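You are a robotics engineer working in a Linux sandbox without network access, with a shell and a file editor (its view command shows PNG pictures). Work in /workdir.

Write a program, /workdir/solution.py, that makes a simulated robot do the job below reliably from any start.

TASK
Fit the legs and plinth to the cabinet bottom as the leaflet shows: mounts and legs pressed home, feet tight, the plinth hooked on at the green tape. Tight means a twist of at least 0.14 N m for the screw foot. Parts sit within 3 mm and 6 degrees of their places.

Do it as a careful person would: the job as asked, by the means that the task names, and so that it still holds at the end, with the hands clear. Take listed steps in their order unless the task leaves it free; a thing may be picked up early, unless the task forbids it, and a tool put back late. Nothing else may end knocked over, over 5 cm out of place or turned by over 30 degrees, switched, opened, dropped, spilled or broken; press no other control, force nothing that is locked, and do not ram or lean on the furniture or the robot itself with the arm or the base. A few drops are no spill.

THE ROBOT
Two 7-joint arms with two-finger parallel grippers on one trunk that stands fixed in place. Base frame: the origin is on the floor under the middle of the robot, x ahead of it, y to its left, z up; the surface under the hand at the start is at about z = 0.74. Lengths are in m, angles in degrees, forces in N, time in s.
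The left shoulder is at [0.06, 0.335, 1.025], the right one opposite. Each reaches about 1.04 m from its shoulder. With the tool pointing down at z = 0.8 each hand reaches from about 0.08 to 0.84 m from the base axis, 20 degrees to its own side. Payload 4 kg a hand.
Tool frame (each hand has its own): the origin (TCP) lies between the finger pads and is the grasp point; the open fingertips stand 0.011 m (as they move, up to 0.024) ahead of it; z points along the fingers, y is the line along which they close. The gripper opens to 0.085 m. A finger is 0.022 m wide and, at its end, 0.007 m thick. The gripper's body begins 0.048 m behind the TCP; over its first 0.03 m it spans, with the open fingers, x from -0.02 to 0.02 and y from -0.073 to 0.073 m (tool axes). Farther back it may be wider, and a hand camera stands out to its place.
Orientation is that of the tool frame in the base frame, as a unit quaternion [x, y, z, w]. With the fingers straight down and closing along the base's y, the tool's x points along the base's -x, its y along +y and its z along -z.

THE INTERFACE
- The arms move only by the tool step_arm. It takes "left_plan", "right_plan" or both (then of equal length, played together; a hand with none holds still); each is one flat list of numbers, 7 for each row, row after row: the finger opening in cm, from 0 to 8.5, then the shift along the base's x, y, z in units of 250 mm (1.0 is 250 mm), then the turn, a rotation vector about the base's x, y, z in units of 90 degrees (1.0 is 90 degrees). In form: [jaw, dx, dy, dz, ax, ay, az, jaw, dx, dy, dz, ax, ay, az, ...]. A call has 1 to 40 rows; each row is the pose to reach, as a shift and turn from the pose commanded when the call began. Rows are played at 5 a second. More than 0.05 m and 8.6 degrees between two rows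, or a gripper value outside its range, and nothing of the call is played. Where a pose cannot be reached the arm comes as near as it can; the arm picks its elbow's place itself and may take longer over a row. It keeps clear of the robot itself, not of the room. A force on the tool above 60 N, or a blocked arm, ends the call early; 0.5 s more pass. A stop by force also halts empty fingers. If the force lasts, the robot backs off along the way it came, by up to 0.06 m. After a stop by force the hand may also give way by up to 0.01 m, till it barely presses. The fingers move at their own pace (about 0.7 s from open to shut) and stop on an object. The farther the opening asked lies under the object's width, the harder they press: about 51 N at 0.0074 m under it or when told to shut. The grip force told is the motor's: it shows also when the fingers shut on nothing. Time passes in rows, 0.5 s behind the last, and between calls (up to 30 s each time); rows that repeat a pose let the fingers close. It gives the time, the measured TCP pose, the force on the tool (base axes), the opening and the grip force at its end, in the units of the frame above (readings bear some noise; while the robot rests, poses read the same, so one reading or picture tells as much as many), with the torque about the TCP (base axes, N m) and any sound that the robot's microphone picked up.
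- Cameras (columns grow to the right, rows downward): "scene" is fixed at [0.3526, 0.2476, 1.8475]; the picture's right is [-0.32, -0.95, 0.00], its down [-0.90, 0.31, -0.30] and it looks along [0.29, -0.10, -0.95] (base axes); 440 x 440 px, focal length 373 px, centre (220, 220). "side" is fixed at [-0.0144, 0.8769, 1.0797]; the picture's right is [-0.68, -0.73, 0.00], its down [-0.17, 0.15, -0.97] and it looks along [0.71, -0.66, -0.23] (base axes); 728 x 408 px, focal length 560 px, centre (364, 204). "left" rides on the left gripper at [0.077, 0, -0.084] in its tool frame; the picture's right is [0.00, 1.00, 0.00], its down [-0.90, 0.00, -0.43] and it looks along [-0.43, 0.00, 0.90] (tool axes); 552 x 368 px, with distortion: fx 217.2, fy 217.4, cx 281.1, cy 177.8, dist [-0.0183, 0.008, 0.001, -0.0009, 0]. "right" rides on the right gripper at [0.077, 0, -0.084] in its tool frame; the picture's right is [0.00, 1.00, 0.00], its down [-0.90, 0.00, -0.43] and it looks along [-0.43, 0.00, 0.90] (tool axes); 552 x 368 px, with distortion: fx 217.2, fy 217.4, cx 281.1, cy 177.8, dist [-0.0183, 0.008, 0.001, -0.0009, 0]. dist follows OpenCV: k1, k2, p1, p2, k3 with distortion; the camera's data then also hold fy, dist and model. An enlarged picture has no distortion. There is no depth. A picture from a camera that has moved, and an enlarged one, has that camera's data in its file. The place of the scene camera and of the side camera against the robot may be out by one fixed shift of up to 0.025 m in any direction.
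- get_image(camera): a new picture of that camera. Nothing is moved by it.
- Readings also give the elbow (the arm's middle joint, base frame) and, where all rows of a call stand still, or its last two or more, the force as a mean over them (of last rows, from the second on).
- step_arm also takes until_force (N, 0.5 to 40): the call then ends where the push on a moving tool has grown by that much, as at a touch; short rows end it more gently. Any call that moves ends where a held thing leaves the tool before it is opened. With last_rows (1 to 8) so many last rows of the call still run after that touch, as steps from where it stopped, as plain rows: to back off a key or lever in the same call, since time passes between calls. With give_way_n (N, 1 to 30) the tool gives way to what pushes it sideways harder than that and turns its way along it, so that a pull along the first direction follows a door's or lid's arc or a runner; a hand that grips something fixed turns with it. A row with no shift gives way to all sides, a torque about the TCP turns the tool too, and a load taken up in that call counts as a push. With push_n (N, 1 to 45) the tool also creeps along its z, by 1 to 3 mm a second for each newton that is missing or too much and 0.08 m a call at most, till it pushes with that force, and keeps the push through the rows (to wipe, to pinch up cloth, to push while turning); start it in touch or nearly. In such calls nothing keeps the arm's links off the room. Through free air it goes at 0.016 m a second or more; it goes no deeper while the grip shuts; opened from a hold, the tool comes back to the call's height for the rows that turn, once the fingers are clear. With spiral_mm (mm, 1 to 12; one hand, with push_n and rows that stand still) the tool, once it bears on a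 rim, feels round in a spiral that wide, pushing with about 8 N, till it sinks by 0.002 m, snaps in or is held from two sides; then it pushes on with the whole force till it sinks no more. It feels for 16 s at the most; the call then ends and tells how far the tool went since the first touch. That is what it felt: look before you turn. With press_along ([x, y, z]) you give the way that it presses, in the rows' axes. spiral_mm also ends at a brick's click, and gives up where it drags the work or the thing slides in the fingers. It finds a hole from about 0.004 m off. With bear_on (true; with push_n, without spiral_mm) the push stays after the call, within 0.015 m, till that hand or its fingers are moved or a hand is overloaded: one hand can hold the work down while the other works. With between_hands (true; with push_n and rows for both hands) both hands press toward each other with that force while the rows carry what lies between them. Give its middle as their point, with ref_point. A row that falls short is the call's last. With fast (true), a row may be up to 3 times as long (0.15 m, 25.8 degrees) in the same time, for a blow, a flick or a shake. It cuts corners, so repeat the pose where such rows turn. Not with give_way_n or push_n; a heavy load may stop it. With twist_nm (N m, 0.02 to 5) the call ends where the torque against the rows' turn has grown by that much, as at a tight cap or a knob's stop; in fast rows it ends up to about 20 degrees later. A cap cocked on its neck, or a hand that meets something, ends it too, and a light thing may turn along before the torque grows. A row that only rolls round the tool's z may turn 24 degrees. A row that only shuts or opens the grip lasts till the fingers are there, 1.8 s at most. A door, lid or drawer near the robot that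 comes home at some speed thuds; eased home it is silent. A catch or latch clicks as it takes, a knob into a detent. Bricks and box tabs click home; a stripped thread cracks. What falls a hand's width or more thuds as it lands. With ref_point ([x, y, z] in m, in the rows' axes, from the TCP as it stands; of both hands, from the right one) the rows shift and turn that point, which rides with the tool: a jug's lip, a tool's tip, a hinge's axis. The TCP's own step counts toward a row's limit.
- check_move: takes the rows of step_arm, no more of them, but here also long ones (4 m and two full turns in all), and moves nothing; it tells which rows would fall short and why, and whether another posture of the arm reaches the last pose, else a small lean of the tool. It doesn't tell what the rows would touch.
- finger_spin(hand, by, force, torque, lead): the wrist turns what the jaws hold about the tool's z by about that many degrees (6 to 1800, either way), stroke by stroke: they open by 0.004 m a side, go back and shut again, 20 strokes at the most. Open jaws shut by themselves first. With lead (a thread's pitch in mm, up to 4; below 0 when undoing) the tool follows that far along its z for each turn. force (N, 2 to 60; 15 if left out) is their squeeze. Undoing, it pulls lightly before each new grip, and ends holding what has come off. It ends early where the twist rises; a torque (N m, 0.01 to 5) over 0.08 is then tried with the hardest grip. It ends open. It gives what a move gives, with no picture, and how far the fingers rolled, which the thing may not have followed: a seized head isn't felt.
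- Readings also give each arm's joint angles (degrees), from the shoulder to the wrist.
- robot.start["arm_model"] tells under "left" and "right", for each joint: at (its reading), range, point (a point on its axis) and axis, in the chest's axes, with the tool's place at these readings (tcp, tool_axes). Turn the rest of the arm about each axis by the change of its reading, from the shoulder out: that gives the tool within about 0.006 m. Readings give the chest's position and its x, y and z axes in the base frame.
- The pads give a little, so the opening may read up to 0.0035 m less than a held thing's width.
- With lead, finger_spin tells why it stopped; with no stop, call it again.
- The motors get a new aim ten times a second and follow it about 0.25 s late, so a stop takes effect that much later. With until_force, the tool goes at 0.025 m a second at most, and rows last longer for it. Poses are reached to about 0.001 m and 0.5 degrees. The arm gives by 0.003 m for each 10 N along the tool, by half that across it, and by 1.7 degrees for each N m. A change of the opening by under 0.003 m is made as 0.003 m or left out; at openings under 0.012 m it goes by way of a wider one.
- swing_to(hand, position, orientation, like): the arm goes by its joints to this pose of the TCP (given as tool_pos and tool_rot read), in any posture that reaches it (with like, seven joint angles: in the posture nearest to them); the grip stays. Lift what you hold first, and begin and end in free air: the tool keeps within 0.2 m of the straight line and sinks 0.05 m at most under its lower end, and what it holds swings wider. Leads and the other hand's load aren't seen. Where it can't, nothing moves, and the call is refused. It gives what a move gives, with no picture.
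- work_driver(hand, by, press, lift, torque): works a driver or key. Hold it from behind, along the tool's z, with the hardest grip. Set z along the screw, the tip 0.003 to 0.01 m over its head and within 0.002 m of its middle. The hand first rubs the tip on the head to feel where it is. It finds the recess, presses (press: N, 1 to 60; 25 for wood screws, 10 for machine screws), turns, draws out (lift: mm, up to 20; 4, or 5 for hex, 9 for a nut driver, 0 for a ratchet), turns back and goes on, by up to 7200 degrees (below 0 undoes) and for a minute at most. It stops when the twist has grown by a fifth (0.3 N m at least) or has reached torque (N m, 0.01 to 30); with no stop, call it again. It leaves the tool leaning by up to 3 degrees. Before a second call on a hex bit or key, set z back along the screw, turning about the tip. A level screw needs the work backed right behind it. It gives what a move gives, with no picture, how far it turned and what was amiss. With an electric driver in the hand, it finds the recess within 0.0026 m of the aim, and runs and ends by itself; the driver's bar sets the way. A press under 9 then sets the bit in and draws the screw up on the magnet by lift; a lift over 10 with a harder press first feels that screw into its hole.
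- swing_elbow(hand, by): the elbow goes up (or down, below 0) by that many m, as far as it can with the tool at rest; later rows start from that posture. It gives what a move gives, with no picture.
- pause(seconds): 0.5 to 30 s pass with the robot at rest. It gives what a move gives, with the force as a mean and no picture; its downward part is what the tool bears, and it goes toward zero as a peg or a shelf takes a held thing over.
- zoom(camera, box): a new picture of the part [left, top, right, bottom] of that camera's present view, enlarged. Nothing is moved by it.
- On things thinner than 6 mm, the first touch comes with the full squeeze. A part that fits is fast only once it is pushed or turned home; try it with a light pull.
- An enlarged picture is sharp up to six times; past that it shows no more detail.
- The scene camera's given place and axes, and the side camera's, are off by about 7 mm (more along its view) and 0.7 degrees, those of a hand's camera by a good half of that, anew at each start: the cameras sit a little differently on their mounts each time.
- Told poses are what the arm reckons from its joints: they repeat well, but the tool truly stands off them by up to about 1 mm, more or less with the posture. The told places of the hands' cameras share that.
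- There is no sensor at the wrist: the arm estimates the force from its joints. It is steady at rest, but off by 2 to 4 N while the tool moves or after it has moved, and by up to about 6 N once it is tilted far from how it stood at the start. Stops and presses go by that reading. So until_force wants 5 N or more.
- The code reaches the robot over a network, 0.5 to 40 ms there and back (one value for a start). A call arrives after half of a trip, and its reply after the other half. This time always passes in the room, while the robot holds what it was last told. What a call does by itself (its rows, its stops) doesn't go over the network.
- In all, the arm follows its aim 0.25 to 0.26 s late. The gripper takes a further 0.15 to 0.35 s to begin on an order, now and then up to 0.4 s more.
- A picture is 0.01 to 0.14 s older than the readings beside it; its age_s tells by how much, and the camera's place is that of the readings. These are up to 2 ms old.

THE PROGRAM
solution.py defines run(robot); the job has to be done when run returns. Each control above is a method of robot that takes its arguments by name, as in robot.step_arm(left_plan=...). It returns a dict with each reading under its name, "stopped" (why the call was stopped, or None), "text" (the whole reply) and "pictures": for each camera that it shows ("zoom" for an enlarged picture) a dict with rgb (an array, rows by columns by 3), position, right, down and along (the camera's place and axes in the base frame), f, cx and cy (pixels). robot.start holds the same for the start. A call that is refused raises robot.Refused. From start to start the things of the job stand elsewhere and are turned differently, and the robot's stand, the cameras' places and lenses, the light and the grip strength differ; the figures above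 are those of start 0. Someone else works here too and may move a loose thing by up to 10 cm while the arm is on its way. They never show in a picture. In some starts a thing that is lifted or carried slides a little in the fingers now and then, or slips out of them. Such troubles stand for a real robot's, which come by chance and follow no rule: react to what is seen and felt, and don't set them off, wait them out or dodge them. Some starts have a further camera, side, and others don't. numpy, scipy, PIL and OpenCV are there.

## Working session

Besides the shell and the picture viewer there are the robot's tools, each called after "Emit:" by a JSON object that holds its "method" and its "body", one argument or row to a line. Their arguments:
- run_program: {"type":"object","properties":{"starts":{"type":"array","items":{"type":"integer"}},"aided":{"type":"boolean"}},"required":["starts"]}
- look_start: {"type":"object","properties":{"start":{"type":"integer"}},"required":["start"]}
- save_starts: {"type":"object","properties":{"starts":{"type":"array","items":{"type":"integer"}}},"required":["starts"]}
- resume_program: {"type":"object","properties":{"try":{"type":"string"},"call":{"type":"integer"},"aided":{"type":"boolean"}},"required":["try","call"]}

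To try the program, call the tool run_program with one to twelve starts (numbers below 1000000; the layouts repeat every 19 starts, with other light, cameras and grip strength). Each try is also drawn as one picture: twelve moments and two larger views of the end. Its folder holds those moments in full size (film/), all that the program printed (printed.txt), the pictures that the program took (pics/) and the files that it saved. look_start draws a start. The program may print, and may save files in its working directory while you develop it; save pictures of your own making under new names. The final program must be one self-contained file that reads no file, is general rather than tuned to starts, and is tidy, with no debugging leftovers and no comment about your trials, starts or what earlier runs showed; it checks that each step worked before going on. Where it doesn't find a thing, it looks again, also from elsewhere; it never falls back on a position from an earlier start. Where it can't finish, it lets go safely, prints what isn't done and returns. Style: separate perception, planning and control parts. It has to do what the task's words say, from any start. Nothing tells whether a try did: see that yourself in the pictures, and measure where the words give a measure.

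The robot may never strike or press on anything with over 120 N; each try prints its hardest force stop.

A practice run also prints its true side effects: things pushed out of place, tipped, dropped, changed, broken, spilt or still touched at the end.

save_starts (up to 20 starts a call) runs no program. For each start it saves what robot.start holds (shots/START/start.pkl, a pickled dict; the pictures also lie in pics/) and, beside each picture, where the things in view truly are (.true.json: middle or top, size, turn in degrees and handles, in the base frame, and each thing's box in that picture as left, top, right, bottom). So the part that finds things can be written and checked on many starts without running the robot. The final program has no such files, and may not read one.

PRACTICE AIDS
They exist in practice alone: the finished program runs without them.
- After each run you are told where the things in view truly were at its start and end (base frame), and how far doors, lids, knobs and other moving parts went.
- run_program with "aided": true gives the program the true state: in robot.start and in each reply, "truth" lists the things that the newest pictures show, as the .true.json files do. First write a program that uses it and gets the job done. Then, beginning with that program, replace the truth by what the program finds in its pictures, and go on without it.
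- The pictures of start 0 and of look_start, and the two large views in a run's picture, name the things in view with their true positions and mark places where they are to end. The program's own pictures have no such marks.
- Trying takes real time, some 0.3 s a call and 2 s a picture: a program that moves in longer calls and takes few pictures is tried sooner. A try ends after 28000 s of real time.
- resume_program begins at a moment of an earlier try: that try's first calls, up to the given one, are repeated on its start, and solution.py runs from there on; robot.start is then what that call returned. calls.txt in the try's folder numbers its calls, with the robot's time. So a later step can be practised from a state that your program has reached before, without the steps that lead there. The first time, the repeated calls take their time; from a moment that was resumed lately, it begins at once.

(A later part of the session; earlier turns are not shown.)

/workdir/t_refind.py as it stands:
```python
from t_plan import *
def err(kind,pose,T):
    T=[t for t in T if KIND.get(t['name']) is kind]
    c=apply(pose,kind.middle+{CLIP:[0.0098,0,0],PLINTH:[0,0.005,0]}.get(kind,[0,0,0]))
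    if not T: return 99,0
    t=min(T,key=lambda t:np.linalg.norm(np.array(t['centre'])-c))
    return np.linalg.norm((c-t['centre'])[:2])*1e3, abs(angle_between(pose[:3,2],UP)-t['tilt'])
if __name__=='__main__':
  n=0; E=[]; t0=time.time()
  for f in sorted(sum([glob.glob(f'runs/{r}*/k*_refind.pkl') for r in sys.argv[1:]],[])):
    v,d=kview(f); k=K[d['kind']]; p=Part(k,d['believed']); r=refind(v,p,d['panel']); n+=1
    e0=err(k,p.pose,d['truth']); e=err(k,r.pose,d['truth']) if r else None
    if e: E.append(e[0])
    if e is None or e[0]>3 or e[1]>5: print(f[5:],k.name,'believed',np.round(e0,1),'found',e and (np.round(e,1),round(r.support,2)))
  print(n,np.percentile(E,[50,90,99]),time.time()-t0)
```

```bash
cd /workdir && sed -n 1,700p solution.py
```

```text
"""Fit mounts, legs, clips, feet and the plinth to the cabinet bottom, in the leaflet's order.

Layout of this file:
    geometry     poses (4 x 4 matrices, base frame) and the shapes of parts and gripper
    perception   pictures -> camera calibration, panel, poses of loose and held parts
    planning     reach, clearance, choice of grasps, regrasps and paths
    control      one hand's moves, presses and turns
    job          the leaflet's steps, each checked before the next

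Lengths are in metres, forces in newtons, angles in degrees unless a name says otherwise.
"""
import contextlib
import functools
import itertools
from dataclasses import dataclass

import cv2
import numpy as np
from scipy.ndimage import gaussian_filter1d
from scipy.optimize import least_squares
from scipy.spatial.transform import Rotation


class Trouble(Exception):
    """A step did not work out; the job may look again and retry it."""


# ======================================================================================
# Geometry
# ======================================================================================

X, Y, UP = np.eye(3)


def unit(v):
    v = np.asarray(v, float)
    return v / np.maximum(np.linalg.norm(v, axis=-1, keepdims=True), 1e-12)


def turn(axis, degrees):
    """Rotation matrix about an axis; an array of angles gives a stack of them."""
    return Rotation.from_rotvec(np.radians(degrees)[..., None] * unit(axis)).as_matrix()


def frame(position=(0, 0, 0), rotation=np.eye(3)):
    position, rotation = np.asarray(position, float), np.asarray(rotation, float)
    pose = np.zeros(np.broadcast_shapes(position.shape[:-1], rotation.shape[:-2]) + (4, 4))
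    pose[..., :3, :3], pose[..., :3, 3], pose[..., 3, 3] = rotation, position, 1
    return pose


def inverse(pose):
    back = np.swapaxes(pose[..., :3, :3], -1, -2)
    return frame(-(back @ pose[..., :3, 3:])[..., 0], back)


def apply(pose, points):
    """Points (n x 3) carried by a pose, or by each pose of a stack."""
    points = np.asarray(points, float)
    if points.ndim == 1:
        return pose[..., :3, :3] @ points + pose[..., :3, 3]
    return points @ np.swapaxes(pose[..., :3, :3], -1, -2) + pose[..., None, :3, 3]


def shifted(pose, shift):
    return frame(pose[..., :3, 3] + shift, pose[..., :3, :3])


def turned(pose, rotation, centre):
    """The pose turned about a point of the base frame."""
    return frame(centre - rotation @ centre, rotation) @ pose


def nudge(vector):
    """Pose from a shift and a rotation vector in radians."""
    return frame(vector[:3], Rotation.from_rotvec(vector[3:]).as_matrix())


def rotation_vector(rotation):
    return Rotation.from_matrix(rotation).as_rotvec(degrees=True)


def angle_between(a, b):
    return np.degrees(np.arccos(np.clip(np.sum(unit(a) * unit(b), axis=-1), -1, 1)))


def offset(a, b):
    """Distance and angle between two poses."""
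    return np.linalg.norm(a[:3, 3] - b[:3, 3]), np.linalg.norm(rotation_vector(a[:3, :3] @ b[:3, :3].T))


def alignment(a, b):
    """The least rotation that takes direction a to direction b."""
    return Rotation.align_vectors([b], [a])[0].as_matrix()


def heading(direction):
    return np.degrees(np.arctan2(direction[..., 1], direction[..., 0]))


def wrapped(degrees):
    return (degrees + 180) % 360 - 180


def blend(start, end, fractions):
    """Poses on the straight way from one pose to another."""
    fractions = np.asarray(fractions, float)[:, None]
    spin = rotation_vector(end[:3, :3] @ start[:3, :3].T)
    rotations = Rotation.from_rotvec(fractions * spin, degrees=True).as_matrix() @ start[:3, :3]
    return frame(start[:3, 3] + fractions * (end[:3, 3] - start[:3, 3]), rotations)


def circle(radius, z, count=48):
    angles = np.linspace(0, 2 * np.pi, count, endpoint=False)
    return np.column_stack([radius * np.cos(angles), radius * np.sin(angles), np.full(count, z)])


def hull_of(points):
    """Indices of the corners of the convex hull of plane points, anticlockwise."""
    return cv2.convexHull(points.astype(np.float32), returnPoints=False)[:, 0]


class Cylinder:
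    """An upright cylinder on the z axis, with its rims bevelled."""

    def __init__(self, radius, bottom, top, bevel=0.0):
        self.radius, self.bottom, self.top = radius, bottom, top
        self.vertices = np.vstack([circle(radius - bevel, bottom), circle(radius, bottom + bevel),
                                   circle(radius, top - bevel), circle(radius - bevel, top)])
        levels = np.linspace(bottom, top, int((top - bottom) / 0.015) + 2)
        self.skin = np.vstack([circle(radius, z, 12) for z in levels])

    def distance(self, points):
        side = np.hypot(points[..., 0], points[..., 1]) - self.radius
        end = np.maximum(self.bottom - points[..., 2], points[..., 2] - self.top)
        return np.hypot(np.maximum(side, 0), np.maximum(end, 0)) + np.minimum(np.maximum(side, end), 0)


class Box:
    """A box along the axes, from one corner to the opposite one."""

    def __init__(self, low, high, spacing=0.02):
        self.low, self.high = np.minimum(low, high), np.maximum(low, high)
        self.vertices = np.array(list(itertools.product(*zip(self.low, self.high))))
        ticks = [np.linspace(a, b, int((b - a) / spacing) + 2) for a, b in zip(self.low, self.high)]
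        grid = np.array(list(itertools.product(*ticks)))
        self.skin = grid[self.distance(grid) > -1e-9]

    def distance(self, points):
        beyond = np.maximum(self.low - points, points - self.high)
        return np.linalg.norm(np.maximum(beyond, 0), axis=-1) + np.minimum(beyond.max(axis=-1), 0)


class Level:
    """A level rectangle along the base's axes; span holds its least and greatest x and y."""

    def __init__(self, span, height):
        self.span, self.height = np.array(span), height

    def holds(self, points, border=0):
        return np.all((points[..., :2] > self.span[:, 0] + border)
                      & (points[..., :2] < self.span[:, 1] - border), axis=-1)


@dataclass(frozen=True)
class Hold:
    """Where a part can be pinched: on a line parallel to its z axis, between two heights."""
    width: float
    heights: tuple
    stations: tuple
    spins: tuple = (0,)
    centre: float = 0.0


class Kind:
    """A kind of part. Its own z axis points up once it is fitted.

    rests are the rotations in which it can lie, those in which it is laid out first;
    symmetries are the rotations about its middle that leave it as it is.
    """

    def __init__(self, name, count, solids, holds, rests, laid_out, symmetries, pieces=None):
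        self.name, self.count, self.solids, self.holds = name, count, solids, holds
        self.rests, self.laid_out = rests, rests[:laid_out]
        self.pieces = pieces or [solid.vertices for solid in solids]
        self.vertices = np.vstack([solid.vertices for solid in solids])
        self.skin = np.vstack([solid.skin for solid in solids])
        self.middle = UP * (self.vertices[:, 2].min() + self.vertices[:, 2].max()) / 2
        self.symmetries = turned(np.eye(4), symmetries, self.middle)
        self.round = len(symmetries) > 2

    def distance(self, points):
        return np.min([solid.distance(points) for solid in self.solids], axis=0)

    def resting(self, rotation, spot):
        """The pose in which it lies so turned with its middle over a spot on a level surface."""
        middle, lowest = rotation @ self.middle, (self.vertices @ rotation[2]).min()
        return frame(spot - [middle[0], middle[1], lowest], rotation)


@dataclass(eq=False)
class Part:
    """A part on the table or the panel. circled counts how often a hand went round it where it lies."""
    kind: Kind
    pose: np.ndarray
    support: float = 1.0
    studied: bool = False
    circled: int = 0

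    @property
    def middle(self):
        return apply(self.pose, self.kind.middle)

    @property
    def vertices(self):
        return apply(self.pose, self.kind.vertices)

    def is_like(self, other):
        return self.kind is other.kind and np.linalg.norm(self.middle - other.middle) < 0.015


@dataclass
class Load:
    """A part in the fingers: its pose in the tool frame, its width there and where it was taken from."""
    kind: Kind
    grasp: np.ndarray
    width: float
    origin: np.ndarray


def tilts(*degrees):
    return [turn(Y, angle) for angle in degrees]


SPINS = turn(UP, np.arange(0, 360, 15))
MOUNT = Kind("mount", 4, [Cylinder(0.0075, -0.012, 0.001, 0.0015), Cylinder(0.029, 0, 0.005, 0.001),
                          Cylinder(0.0205, 0.004, 0.0275, 0.0007)],
             [Hold(0.041, (0.005, 0.0275), (0.012, 0.018)), Hold(0.058, (0, 0.005), (0.0025,))],
             tilts(0, 28, 110, 180), 2, SPINS)
LEG = Kind("leg", 4, [Cylinder(0.016, 0, 0.12, 0.0011)],
           [Hold(0.032, (0, 0.12), (0.06, 0.08, 0.095))], tilts(90, 0), 2, SPINS)
FOOT = Kind("foot", 4, [Cylinder(0.0205, 0, 0.022, 0.0007), Cylinder(0.0282, 0.021, 0.0327, 0.0007)],
            [Hold(0.0564, (0.021, 0.033), (0.027,)), Hold(0.041, (0, 0.021), (0.009,))],
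            tilts(0, 70, 90, 180), 1, SPINS)
CLIP = Kind("clip", 2, [Cylinder(0.0204, 0, 0.0137), Box([0.018, -0.008, 0], [0.028, 0.008, 0.0137]),
                        Box([0.0265, -0.0139, 0], [0.04, 0.0139, 0.0137])],
            [Hold(0.0408, (0, 0.014), (0.009, 0.014), (-30, -15, 0, 15, 30)),
             Hold(0.0604, (0, 0.014), (0.009, 0.014), (90,), 0.0098)],
            [np.eye(3), turn(Y, 9.6) @ turn(X, 90)], 1, turn(X, np.array([0, 180])))
BOARD = Box([-0.13, -0.008, 0], [0.13, 0.008, 0.125])
HOOKS = [Box([x - 0.008, 0.008, 0.025], [x + 0.008, 0.018, 0.058]) for x in (-0.085, 0.085)]
PLINTH = Kind("plinth", 1, [BOARD, *HOOKS], [Hold(0.016, (0, 0.125), (0.105,), (0, 180))], [np.eye(3)], 1,
              np.eye(3)[None], pieces=[BOARD.vertices[BOARD.vertices[:, 2] > 0]])
KINDS = (MOUNT, LEG, CLIP, FOOT, PLINTH)

TABLE_HEIGHT = 0.74
WORK_AREA = Level([(0.3, 1.15), (-0.62, 0.98)], TABLE_HEIGHT)
PANEL = Box([-0.132, -0.22, -0.018], [0.132, 0.22, 0])
TABLE = Box([-2, -2, -0.1], [2, 2, -0.018], spacing=4)
PANEL_TOP = PANEL.vertices[PANEL.vertices[:, 2] == 0]
HOLES = np.array([[-0.085, -0.155, 0], [0.085, -0.155, 0], [-0.085, 0.155, 0], [0.085, 0.155, 0]])
HOLE_RADIUS = 0.0077
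RACK = Box([-0.162, -0.026, -0.016], [0.162, 0.026, 0])
RACK_PITCH = 0.086
PLINTH_STAND = Box([-0.1, -0.032, -0.006], [0.1, 0.032, 0.012])
LEAFLET, LEAFLET_LEAN = Box([0, -0.215, 0], [0.1, 0.215, 0.305]), 31
LEAFLET_FACE = LEAFLET.vertices[LEAFLET.vertices[:, 0] == 0]
SLOT = np.array([0.03325, 0, 0.0137])
SLOT_CORNERS = SLOT + [[0.0067, -0.0139, 0], [0.0067, 0.0139, 0]]
TONGUE_OFFSET = 0.0165
THREAD_LENGTH, THREAD_PITCH, THREAD_TURNS = 0.0195, 0.003, 3

# Where each kind sits over its hole, how far above that it first meets what takes it, and where it is surely in.
SEATS = {MOUNT: frame(), LEG: frame(0.005 * UP), CLIP: frame(0.028 * UP, turn(UP, -90)), FOOT: frame(0.105 * UP),
         PLINTH: frame([-HOLES[0][0], -SLOT[0] - TONGUE_OFFSET, 0])}
ENTRY = {MOUNT: 0.012, LEG: 0.023, CLIP: 0.097, FOOT: 0.02, PLINTH: 0.017}
ENTERED = {MOUNT: 0.007, LEG: 0.0125, CLIP: 0.003, FOOT: 0.012, PLINTH: 0.005}


def fingertip(opening):
    """How far the fingertips stand ahead of the TCP at this opening."""
    return np.sqrt(0.0572 ** 2 - (opening / 2 - 0.006) ** 2) - 0.0329


def prism(section, half_width):
    """Corners of a (y, z) section drawn out along x."""
    return np.array([[x, y, z] for x in (-half_width, half_width) for y, z in section])


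def pad_pieces(opening):
    """The two finger pads with their rounded tips, in the tool frame."""
    tip, arc = fingertip(opening), np.linspace(0, np.pi / 2, 6)
    edge = [(0.006 + 0.0049 * np.cos(a), tip - 0.0049 * (1 - np.sin(a))) for a in arc] + [(0.0109, tip - 0.0375)]
    pad = np.array([[side * x, opening / 2 + y, z] for x, z in edge for side in (-1, 1) for y in (0.0001, 0.0066)])
    return [pad, pad * [1, -1, 1]]


def linkage_pieces(opening):
    """What carries the pads: their backs, the links and the palm, in the tool frame."""
    y, z = opening / 2, fingertip(opening)
    crank_y, crank_z = 0.062 + 0.11 * opening, -0.058 - 0.3 * opening
    back = prism([(y + 0.006, z - 0.006), (y + 0.014, z - 0.009), (y + 0.014, z - 0.04), (y + 0.006, z - 0.04)], 0.008)
    knuckle = prism([(y, z - 0.037), (y + 0.014, z - 0.036), (y + 0.032, z - 0.045), (y + 0.032, z - 0.056),
                     (y, z - 0.05)], 0.015)
    links = prism([(y - 0.001, z - 0.048), (y + 0.032, z - 0.054), (crank_y, crank_z), (crank_y, crank_z - 0.014),
                   (0.04, -0.1), (0.006, -0.088)], 0.02)
    palm = prism([(-0.02, -0.048), (0.02, -0.048), (0.04, -0.085), (0.04, -0.1), (-0.04, -0.1), (-0.04, -0.085)], 0.02)
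    return [piece * [1, side, 1] for piece in (back, knuckle, links) for side in (-1, 1)] + [palm]


def hand_spheres(opening):
    """Spheres (x, y, z, radius in the tool frame) that fill the gripper, its camera and the wrist."""
    y, z = opening / 2, fingertip(opening)
    half = [[x, y + 0.004, z - back, 0.005] for x in (-0.006, 0.006) for back in (0.005, 0.018, 0.031)]
    half += [[0, y + 0.008, z - back, 0.007] for back in (0.013, 0.03)]
    half += [[x, across, depth, 0.006] for x in (-0.014, 0.014)
             for across, depth in ((0.012, -0.054), (y + 0.005, z - 0.054))]
    half += [[0, y + 0.017, z - 0.051, 0.016], [0, 0.044 + 0.11 * opening, -0.066 - 0.3 * opening, 0.021],
             [0, 0.015, -0.07, 0.022], [0.055, 0.025, -0.158, 0.03]]
    middle = [[-0.042, 0, -0.097, 0.021], [0.082, 0, -0.098, 0.023], [0.055, 0, -0.115, 0.018], [0, 0, -0.1, 0.041]]
    middle += [[0, 0, depth, 0.048] for depth in (-0.14, -0.19, -0.25, -0.31)]
    return np.vstack([half, np.array(half) * [1, -1, 1, 1], middle])


# ======================================================================================
# Perception
# ======================================================================================

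CAMERA_IN_TOOL = frame([0.0771, 0, -0.0843], turn(Y, -25.5) @ turn(UP, 90))
WOOD, WHITE = np.array([150, 123, 90]), 227


def camera_pose(picture):
    axes = np.column_stack([picture["right"], picture["down"], picture["along"]])
    return frame(picture["position"], Rotation.from_matrix(axes).as_matrix())


def balanced(rgb, balance):
    """Colours after the gains for red, green and blue, with overexposed channels filled in."""
    colours, clipped = np.asarray(rgb, np.float32) * np.float32(balance), np.asarray(rgb) > 250
    brightest = np.maximum(colours.max(axis=2), np.float32(WHITE) * clipped.all(axis=2))
    return np.where(clipped, brightest[..., None], colours)


class View:
    """One undistorted picture together with the pose of the camera that took it, as told and as corrected."""

    def __init__(self, picture, told, correction=np.eye(4)):
        self.colours = cv2.GaussianBlur(np.asarray(picture["rgb"], np.float32), (0, 0), 0.7)
        self.height, self.width = self.colours.shape[:2]
< truncated lines 351-402 >
...els) == 0)

    def sample(self, image, pixels):
        flat = pixels.reshape(-1, pixels.shape[-2], 2).astype(np.float32)
        values = cv2.remap(image, flat[..., 0], flat[..., 1], cv2.INTER_LINEAR, borderMode=cv2.BORDER_REPLICATE)
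        return values.reshape(pixels.shape[:-1] + image.shape[2:])


def hole_pixels(view, z):
    """Middles of the dark round spots of a hole's size that lie in a white surface at height z."""
    blue = np.ascontiguousarray(view.colours[..., 2])
    nearest = view.focal / max(view.eye[2] - z, 0.05)
    window = np.ones((int(2 * HOLE_RADIUS * nearest * 1.6) | 1,) * 2, np.uint8)
    ground = cv2.morphologyEx(blue, cv2.MORPH_CLOSE, window)
    _, labels, stats, _ = cv2.connectedComponentsWithStats((blue < 0.68 * ground).astype(np.uint8))
    found = []
    for label in np.nonzero(stats[:, 4] >= 10)[0]:
        left, top, wide, high, area = stats[label]
        if label == 0 or area < 0.55 * wide * high or max(wide, high) > len(window):
            continue
        middle = view.on_level([left + (wide - 1) / 2, top + (high - 1) / 2], z)
        rim = view.project(middle + circle(HOLE_RADIUS, 0))
        ring = view.project(middle + circle(2 * HOLE_RADIUS, 0))
        if not (view.contains(ring).all() and 0.6 < area / cv2.contourArea(rim.astype(np.float32)) < 1.5):
            continue
        around = view.sample(view.colours, ring)
        white = np.median(around, axis=0)
        if white[2] < 0.68 * white[0] or white[2] < 90 or around[:, 2].min() < 0.75 * white[2]:
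            continue
        rows, columns = np.nonzero(cv2.dilate((labels == label).astype(np.uint8), np.ones((5, 5), np.uint8)))
        weights = np.clip((0.85 - blue[rows, columns] / white[2]) / 0.3, 0, 1)
        found.append(np.average(np.column_stack([columns, rows]), axis=0, weights=weights))
    return np.array(found).reshape(-1, 2)


def colour_balance(picture):
    """Gains for red, green and blue that give the table's wood, the warmest thing in view, a standard colour."""
    view = View(picture, camera_pose(picture))
    colours = view.colours[view.over(WORK_AREA) > 0]
    return WOOD / np.median(colours[warmth(colours) > np.percentile(warmth(colours), 90) - 0.2], axis=0)


def match_holes(view, panel, reach):
    """(hole number, pixel) for the holes seen within reach of where the panel's pose puts them."""
    pixels = hole_pixels(view, panel[2, 3])
    if not len(pixels):
        return []
    misses = np.linalg.norm(apply(panel, HOLES)[:, None] - view.on_level(pixels, panel[2, 3]), axis=2)
    return [(hole, pixels[row.argmin()]) for hole, row in enumerate(misses) if row.min() < reach]


def calibrate(views, panel, camera_spread, panel_spread, landmarks=()):
    """Correct a camera's pose on its mount, and the panel's pose, so that all seen holes agree.

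    The spreads are how far each may be off: (shift, turn in degrees). Landmarks are pairs of
    points: where one should lie in the told camera's frame, and where the camera sees it.
    """
    sightings = [(view, hole, pixel) for view in views for hole, pixel in match_holes(view, panel, 0.06)]
    if len(sightings) < 3:
        raise Trouble("the panel's holes are not seen")
    spread = np.array([camera_spread[0]] * 3 + [np.radians(camera_spread[1])] * 3
                      + [panel_spread[0]] * 3 + [np.radians(panel_spread[1])])

    def poses(x):
        return nudge(x[:6]), panel @ nudge([*x[6:9], 0, 0, x[9]])

    def misses(scaled):
        correction, moved = poses(scaled * spread)
        errors = []
        for view, hole, pixel in sightings:
            local = apply(inverse(view.told @ correction) @ moved, HOLES[hole])
            errors.append(local[:2] - local[2] * (pixel - view.centre) / view.focal)
        near = [apply(correction, seen) - due for due, seen in landmarks]
        return np.concatenate([np.ravel(errors) / 0.0005, np.ravel(near) / 0.0001, scaled])

    solution = least_squares(misses, np.zeros(10), loss="soft_l1", f_scale=2.0)
    return poses(solution.x * spread)


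def ramp(value, low, high):
    return np.clip((value - low) / (high - low), 0, 1)


def warmth(colour):
    return np.log((colour[..., 0] + 6) / (colour[..., 2] + 6))


def greyness(colour):
    """How much a colour is that of the dark grey parts, from 0 to 1."""
    green = np.log((colour[..., 1] + 6) / (colour[..., ::2].mean(axis=-1) + 6))
    return (ramp(warmth(colour), 0.42, 0.2) * ramp(warmth(colour), -0.55, -0.38)
            * ramp(colour.mean(axis=-1), 175, 145) * ramp(green, 0.22, 0.12))


def darkness(colour):
    """Like greyness, for a part whose shaded sides may take on the tint of the table."""
    return np.maximum(greyness(colour), ramp(colour.mean(axis=-1), 36, 26))


def blueness(colour):
    return ramp(warmth(colour), -0.25, -0.5)


def grey_edge(inside, outside):
    """How much two colours are those of a grey part and of the warmer wood or the whiter panel behind it."""
    warmer, light = warmth(outside) - warmth(inside), outside.mean(axis=-1)
    whiter = ramp(light + 250 * warmer, 90, 125) * ramp(light / (inside.mean(axis=-1) + 6) + 2 * warmer, 1.3, 1.7)
    return greyness(inside) * np.maximum(ramp(warmer, 0.12, 0.35), whiter)


def dark_edge(inside, outside):
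    """Like grey_edge, for a part that may also be in the shade or be seen against the dim room."""
    dark = ramp(inside.mean(axis=-1), 90, 60) * ramp(inside[..., 0] - inside[..., 2], 22, 12)
    return np.maximum(grey_edge(inside, outside),
                      0.6 * dark * ramp(outside.mean(axis=-1) / (inside.mean(axis=-1) + 6), 1.1, 1.5))


def blue_edge(inside, outside):
    return (ramp(warmth(inside), -0.1, -0.35) * ramp(warmth(outside) - warmth(inside), 0.15, 0.45)
            * (1 - blueness(outside)))


def bright_edge(inside, outside):
    return ramp(inside[..., 2], 100, 150) * ramp(inside[..., 2] / (outside[..., 2] + 6), 1.1, 1.35)


def outline(view, pieces, pose, count=140):
    """Points on the silhouette of convex pieces (own frame), with outward normals in the picture."""
    hulls = []
    for vertices in pieces:
        pixels = view.project(apply(pose, vertices))
        order = hull_of(pixels)
        step = np.roll(pixels[order], -1, axis=0) - pixels[order]
        hulls.append((vertices[order], pixels[order], step, unit(step[:, ::-1] * [1, -1])))
    spacing = sum(np.linalg.norm(hull[2], axis=1).sum() for hull in hulls) / count
    points, normals = [], []
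    for index, (corners, _, step, normal) in enumerate(hulls):
        lengths = np.concatenate([[0], np.cumsum(np.linalg.norm(step, axis=1))])
        stations = np.interp(np.arange(spacing / 2, lengths[-1], spacing), lengths, np.arange(len(lengths)))
        side = np.minimum(stations.astype(int), len(step) - 1)
        own = corners[side] + (stations - side)[:, None] * (np.roll(corners, -1, axis=0) - corners)[side]
        pixels, free = view.project(apply(pose, own)), np.ones(len(own), bool)
        for other, (_, starts, _, outward) in enumerate(hulls):
            if other != index:
                free &= (pixels @ outward.T - np.sum(starts * outward, axis=1)).max(axis=1) > 1.0
        points.append(own[free])
        normals.append(normal[side][free])
    return np.vstack(points), np.vstack(normals)


def find_edges(view, pixels, normals, reach, edge_test):
    """For each pixel, how far along its normal the best edge lies, and how clear that edge is."""
    offsets = np.arange(-reach - 5, reach + 6)
    profile = view.sample(view.colours, pixels[:, None] + offsets[:, None] * normals[:, None])
    inside = (profile[:, :-10] + profile[:, 1:-9] + profile[:, 2:-8]) / 3
    outside = (profile[:, 10:] + profile[:, 9:-1] + profile[:, 8:-2]) / 3
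    change = np.linalg.norm(profile[:, 7:-3] - profile[:, 3:-7], axis=2)
    clarity = edge_test(inside, outside) * ramp(change, 3, 18)
    best = np.argmax(clarity * np.sqrt(change) * (1 - 0.5 * (offsets[5:-5] / reach) ** 2), axis=1)
    rows = np.arange(len(pixels))
    window = profile[rows[:, None], best[:, None] + np.arange(1, 10)]
    slope = np.einsum("nkc,nc->nk", np.diff(window, axis=1), unit(outside[rows, best] - inside[rows, best]))
    weight = np.maximum(slope - 0.25 * slope.max(axis=1, keepdims=True), 0) + 1e-9
    return offsets[5:-5][best] + weight @ np.arange(-3.5, 4) / weight.sum(axis=1), clarity[rows, best]


@dataclass
class Fit:
    pose: np.ndarray
    support: float
    seen: float


def fit_outline(views, pieces, edge_test, pose, spread, reach, axes=np.eye(3)):
    """Move a shape until its silhouette lies on the edges in the pictures.

    spread tells how far the pose may be off: three shifts and three turns (degrees) in the
    given axes, about the shape's middle. Edges are first sought within reach (metres).
    support is the share of the unhidden outline that lies on an edge, seen the unhidden share.
    """
    spread = np.concatenate([spread[:3], np.radians(spread[3:])]) + 1e-6
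    basis = np.kron(np.eye(2), axes)
    stiffness = basis @ np.diag(1 / spread ** 2) @ basis.T
    middle = np.vstack(pieces).mean(axis=0)
    travelled, support, seen = np.zeros(6), 0.0, 0.0
    for share in (1, 1, 0.6, 0.6, 0.35, 0.35, 0.2, 0.1, 0.05):
        normal_matrix, pull = stiffness.copy(), -stiffness @ travelled
        centre, tally = apply(pose, middle), np.zeros(3)
        for view in views:
            own, normals = outline(view, pieces, pose)
            points, scale = apply(pose, own), view.pixels_per_metre(centre)
            pixels = view.project(points)
            usable = view.shows(pixels)
            tally += [0, usable.sum(), len(usable)]
            if usable.sum() < 5:
                continue
            points, pixels, normals = points[usable], pixels[usable], normals[usable]
            span = int(np.clip(share * reach * scale, 3, 70))
            offsets, clarity = find_edges(view, pixels, normals, span, edge_test)
            gradient = np.column_stack([np.sum((view.project(points + 1e-5 * axis) - pixels) * normals, axis=1) / 1e-5
                                        for axis in np.eye(3)])
            jacobian = np.hstack([gradient, np.cross(points - centre, gradient)])
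            weights = (clarity / (1 + (offsets / (0.35 * span)) ** 2) ** (1 if share > 0.5 else 2)
                       / (1 + 0.05 * span) ** 2)
            normal_matrix += jacobian.T @ (jacobian * weights[:, None])
            pull += jacobian.T @ (weights * offsets)
            tally[0] += np.sum((clarity > 0.25) & (abs(offsets) < max(1.5, 0.0006 * scale)))
        step = np.linalg.solve(normal_matrix, pull)
        travelled += step
        pose = shifted(turned(pose, nudge(step)[:3, :3], centre), step[:3])
        support, seen = tally[0] / max(tally[1], 1), tally[1] / max(tally[2], 1)
    return Fit(pose, support, seen)


def fingertip_landmarks(view, opening):
    """The two fingertips as landmarks for calibrate; the picture must show them against the panel."""
    tool = view.told @ inverse(CAMERA_IN_TOOL)
    pose = tool
    for reach, border in ((0.012, 0.0), (0.002, 0.0005)):
        view.hidden[:] = 0
        view.hide(linkage_pieces(opening), pose, border)
        fit = fit_outline([view], pad_pieces(opening), grey_edge, pose, [0.006] * 3 + [0.3] * 3, reach)
        pose = fit.pose
    if fit.support < 0.7:
        return []
    tips = np.array([[0, side * opening / 2, fingertip(opening) - 0.005] for side in (-1, 1)])
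    return list(zip(apply(inverse(CAMERA_IN_TOOL), tips), apply(inverse(view.pose) @ pose, tips)))


COLOUR = {MOUNT: darkness, LEG: darkness, FOOT: darkness, CLIP: blueness}
EDGE = {MOUNT: dark_edge, LEG: dark_edge, FOOT: dark_edge, CLIP: blue_edge, PLINTH: bright_edge}


def stitch(pictures, scale):
    """One large picture from a whole view (the first) and enlarged parts of it, with their exposure evened out."""
    whole = pictures[0]
    height, width = np.shape(whole["rgb"])[:2]
    large = dict(whole, f=whole["f"] * scale, cx=whole["cx"] * scale, cy=whole["cy"] * scale)
    canvas = None
    for picture in pictures:
        ratio = large["f"] / picture["f"]
        shift = [large[key] - 0.5 - ratio * (picture[key] - 0.5) for key in ("cx", "cy")]
        source = np.dstack([picture["rgb"], np.ones(np.shape(picture["rgb"])[:2])]).astype(np.float32)
        layer = cv2.warpAffine(source, np.column_stack([ratio * np.eye(2), shift]), (width * scale, height * scale))
        inside = layer[..., 3] > 0.3
        colours = layer[inside][:, :3] / layer[inside][:, 3:]
        if canvas is None:
            canvas = layer[..., :3].copy()
        canvas[inside] = colours * canvas[inside].mean(axis=0, dtype=float) / colours.mean(axis=0, dtype=float)
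    return dict(large, rgb=canvas)


def hide_parts(view, parts, border=0.002):
    for part in parts:
        view.hide([solid.vertices for solid in part.kind.solids], part.pose, border)


def screens(part, view, target):
    """Whether a part stands between the camera and a target part."""
    rays = view.eye + np.linspace(0, 1, 60)[:, None, None] * (apply(target.pose, target.kind.skin) - view.eye)
    rays = rays[:, target.kind.distance(apply(inverse(target.pose), rays)).min(axis=0) > -0.004]
    return part.kind.distance(apply(inverse(part.pose), rays)).min() < 0.004


def hide_others(view, parts, target, border):
    """Rule out the parts that screen a target or could be mistaken for it."""
    hide_parts(view, [part for part in parts
                      if EDGE[part.kind] is EDGE[target.kind] or screens(part, view, target)], border)


def disc(radius):
    return cv2.getStructuringElement(cv2.MORPH_ELLIPSE, (2 * int(radius) + 1,) * 2)


def patches(mask, opening, least_area):
    """Outlines of the patches of a mask that are wider than twice the opening and large enough (pixels)."""
    mask = cv2.morphologyEx(mask.astype(np.uint8), cv2.MORPH_OPEN, disc(opening))
    contours = cv2.findContours(mask, cv2.RETR_EXTERNAL, cv2.CHAIN_APPROX_SIMPLE)[0]
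    return [contour[:, 0] for contour in contours if cv2.contourArea(contour) > least_area]


def rectangle(view, patch, z):
    """(pose with x along its longer side, length, width) of the least rectangle round a patch at height z."""
    corners = cv2.boxPoints(cv2.minAreaRect(view.on_level(patch, z)[:, :2].astype(np.float32)))
    across, along = sorted([corners[1] - corners[0], corners[2] - corners[1]], key=np.linalg.norm)
    return frame([*corners.mean(axis=0), z], turn(UP, heading(along))), np.linalg.norm(along), np.linalg.norm(across)


def is_green(colour):
    return (colour[..., 1] > 1.25 * colour[..., 0]) & (colour[..., 1] > 1.1 * colour[..., 2])


def tape_share(view, panel):
    """How much of the strip between the two front holes of a panel at this pose is green."""
    strip = [[x, HOLES[0][1] + y, 0] for x in np.linspace(-0.045, 0.045, 19) for y in np.linspace(-0.02, 0.02, 9)]
    return np.mean(is_green(view.sample(view.colours, view.project(apply(panel, strip)))))


def find_panel(view, z, known=()):
```

```bash
cd /workdir && cat /tmp/r1.txt; pkill -f t_reg.py; cp solution.py /tmp/solution_v033.py; grep -n "truth\|open(\|pickle\|imwrite" solution.py | head
```

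```text
(no output)
```

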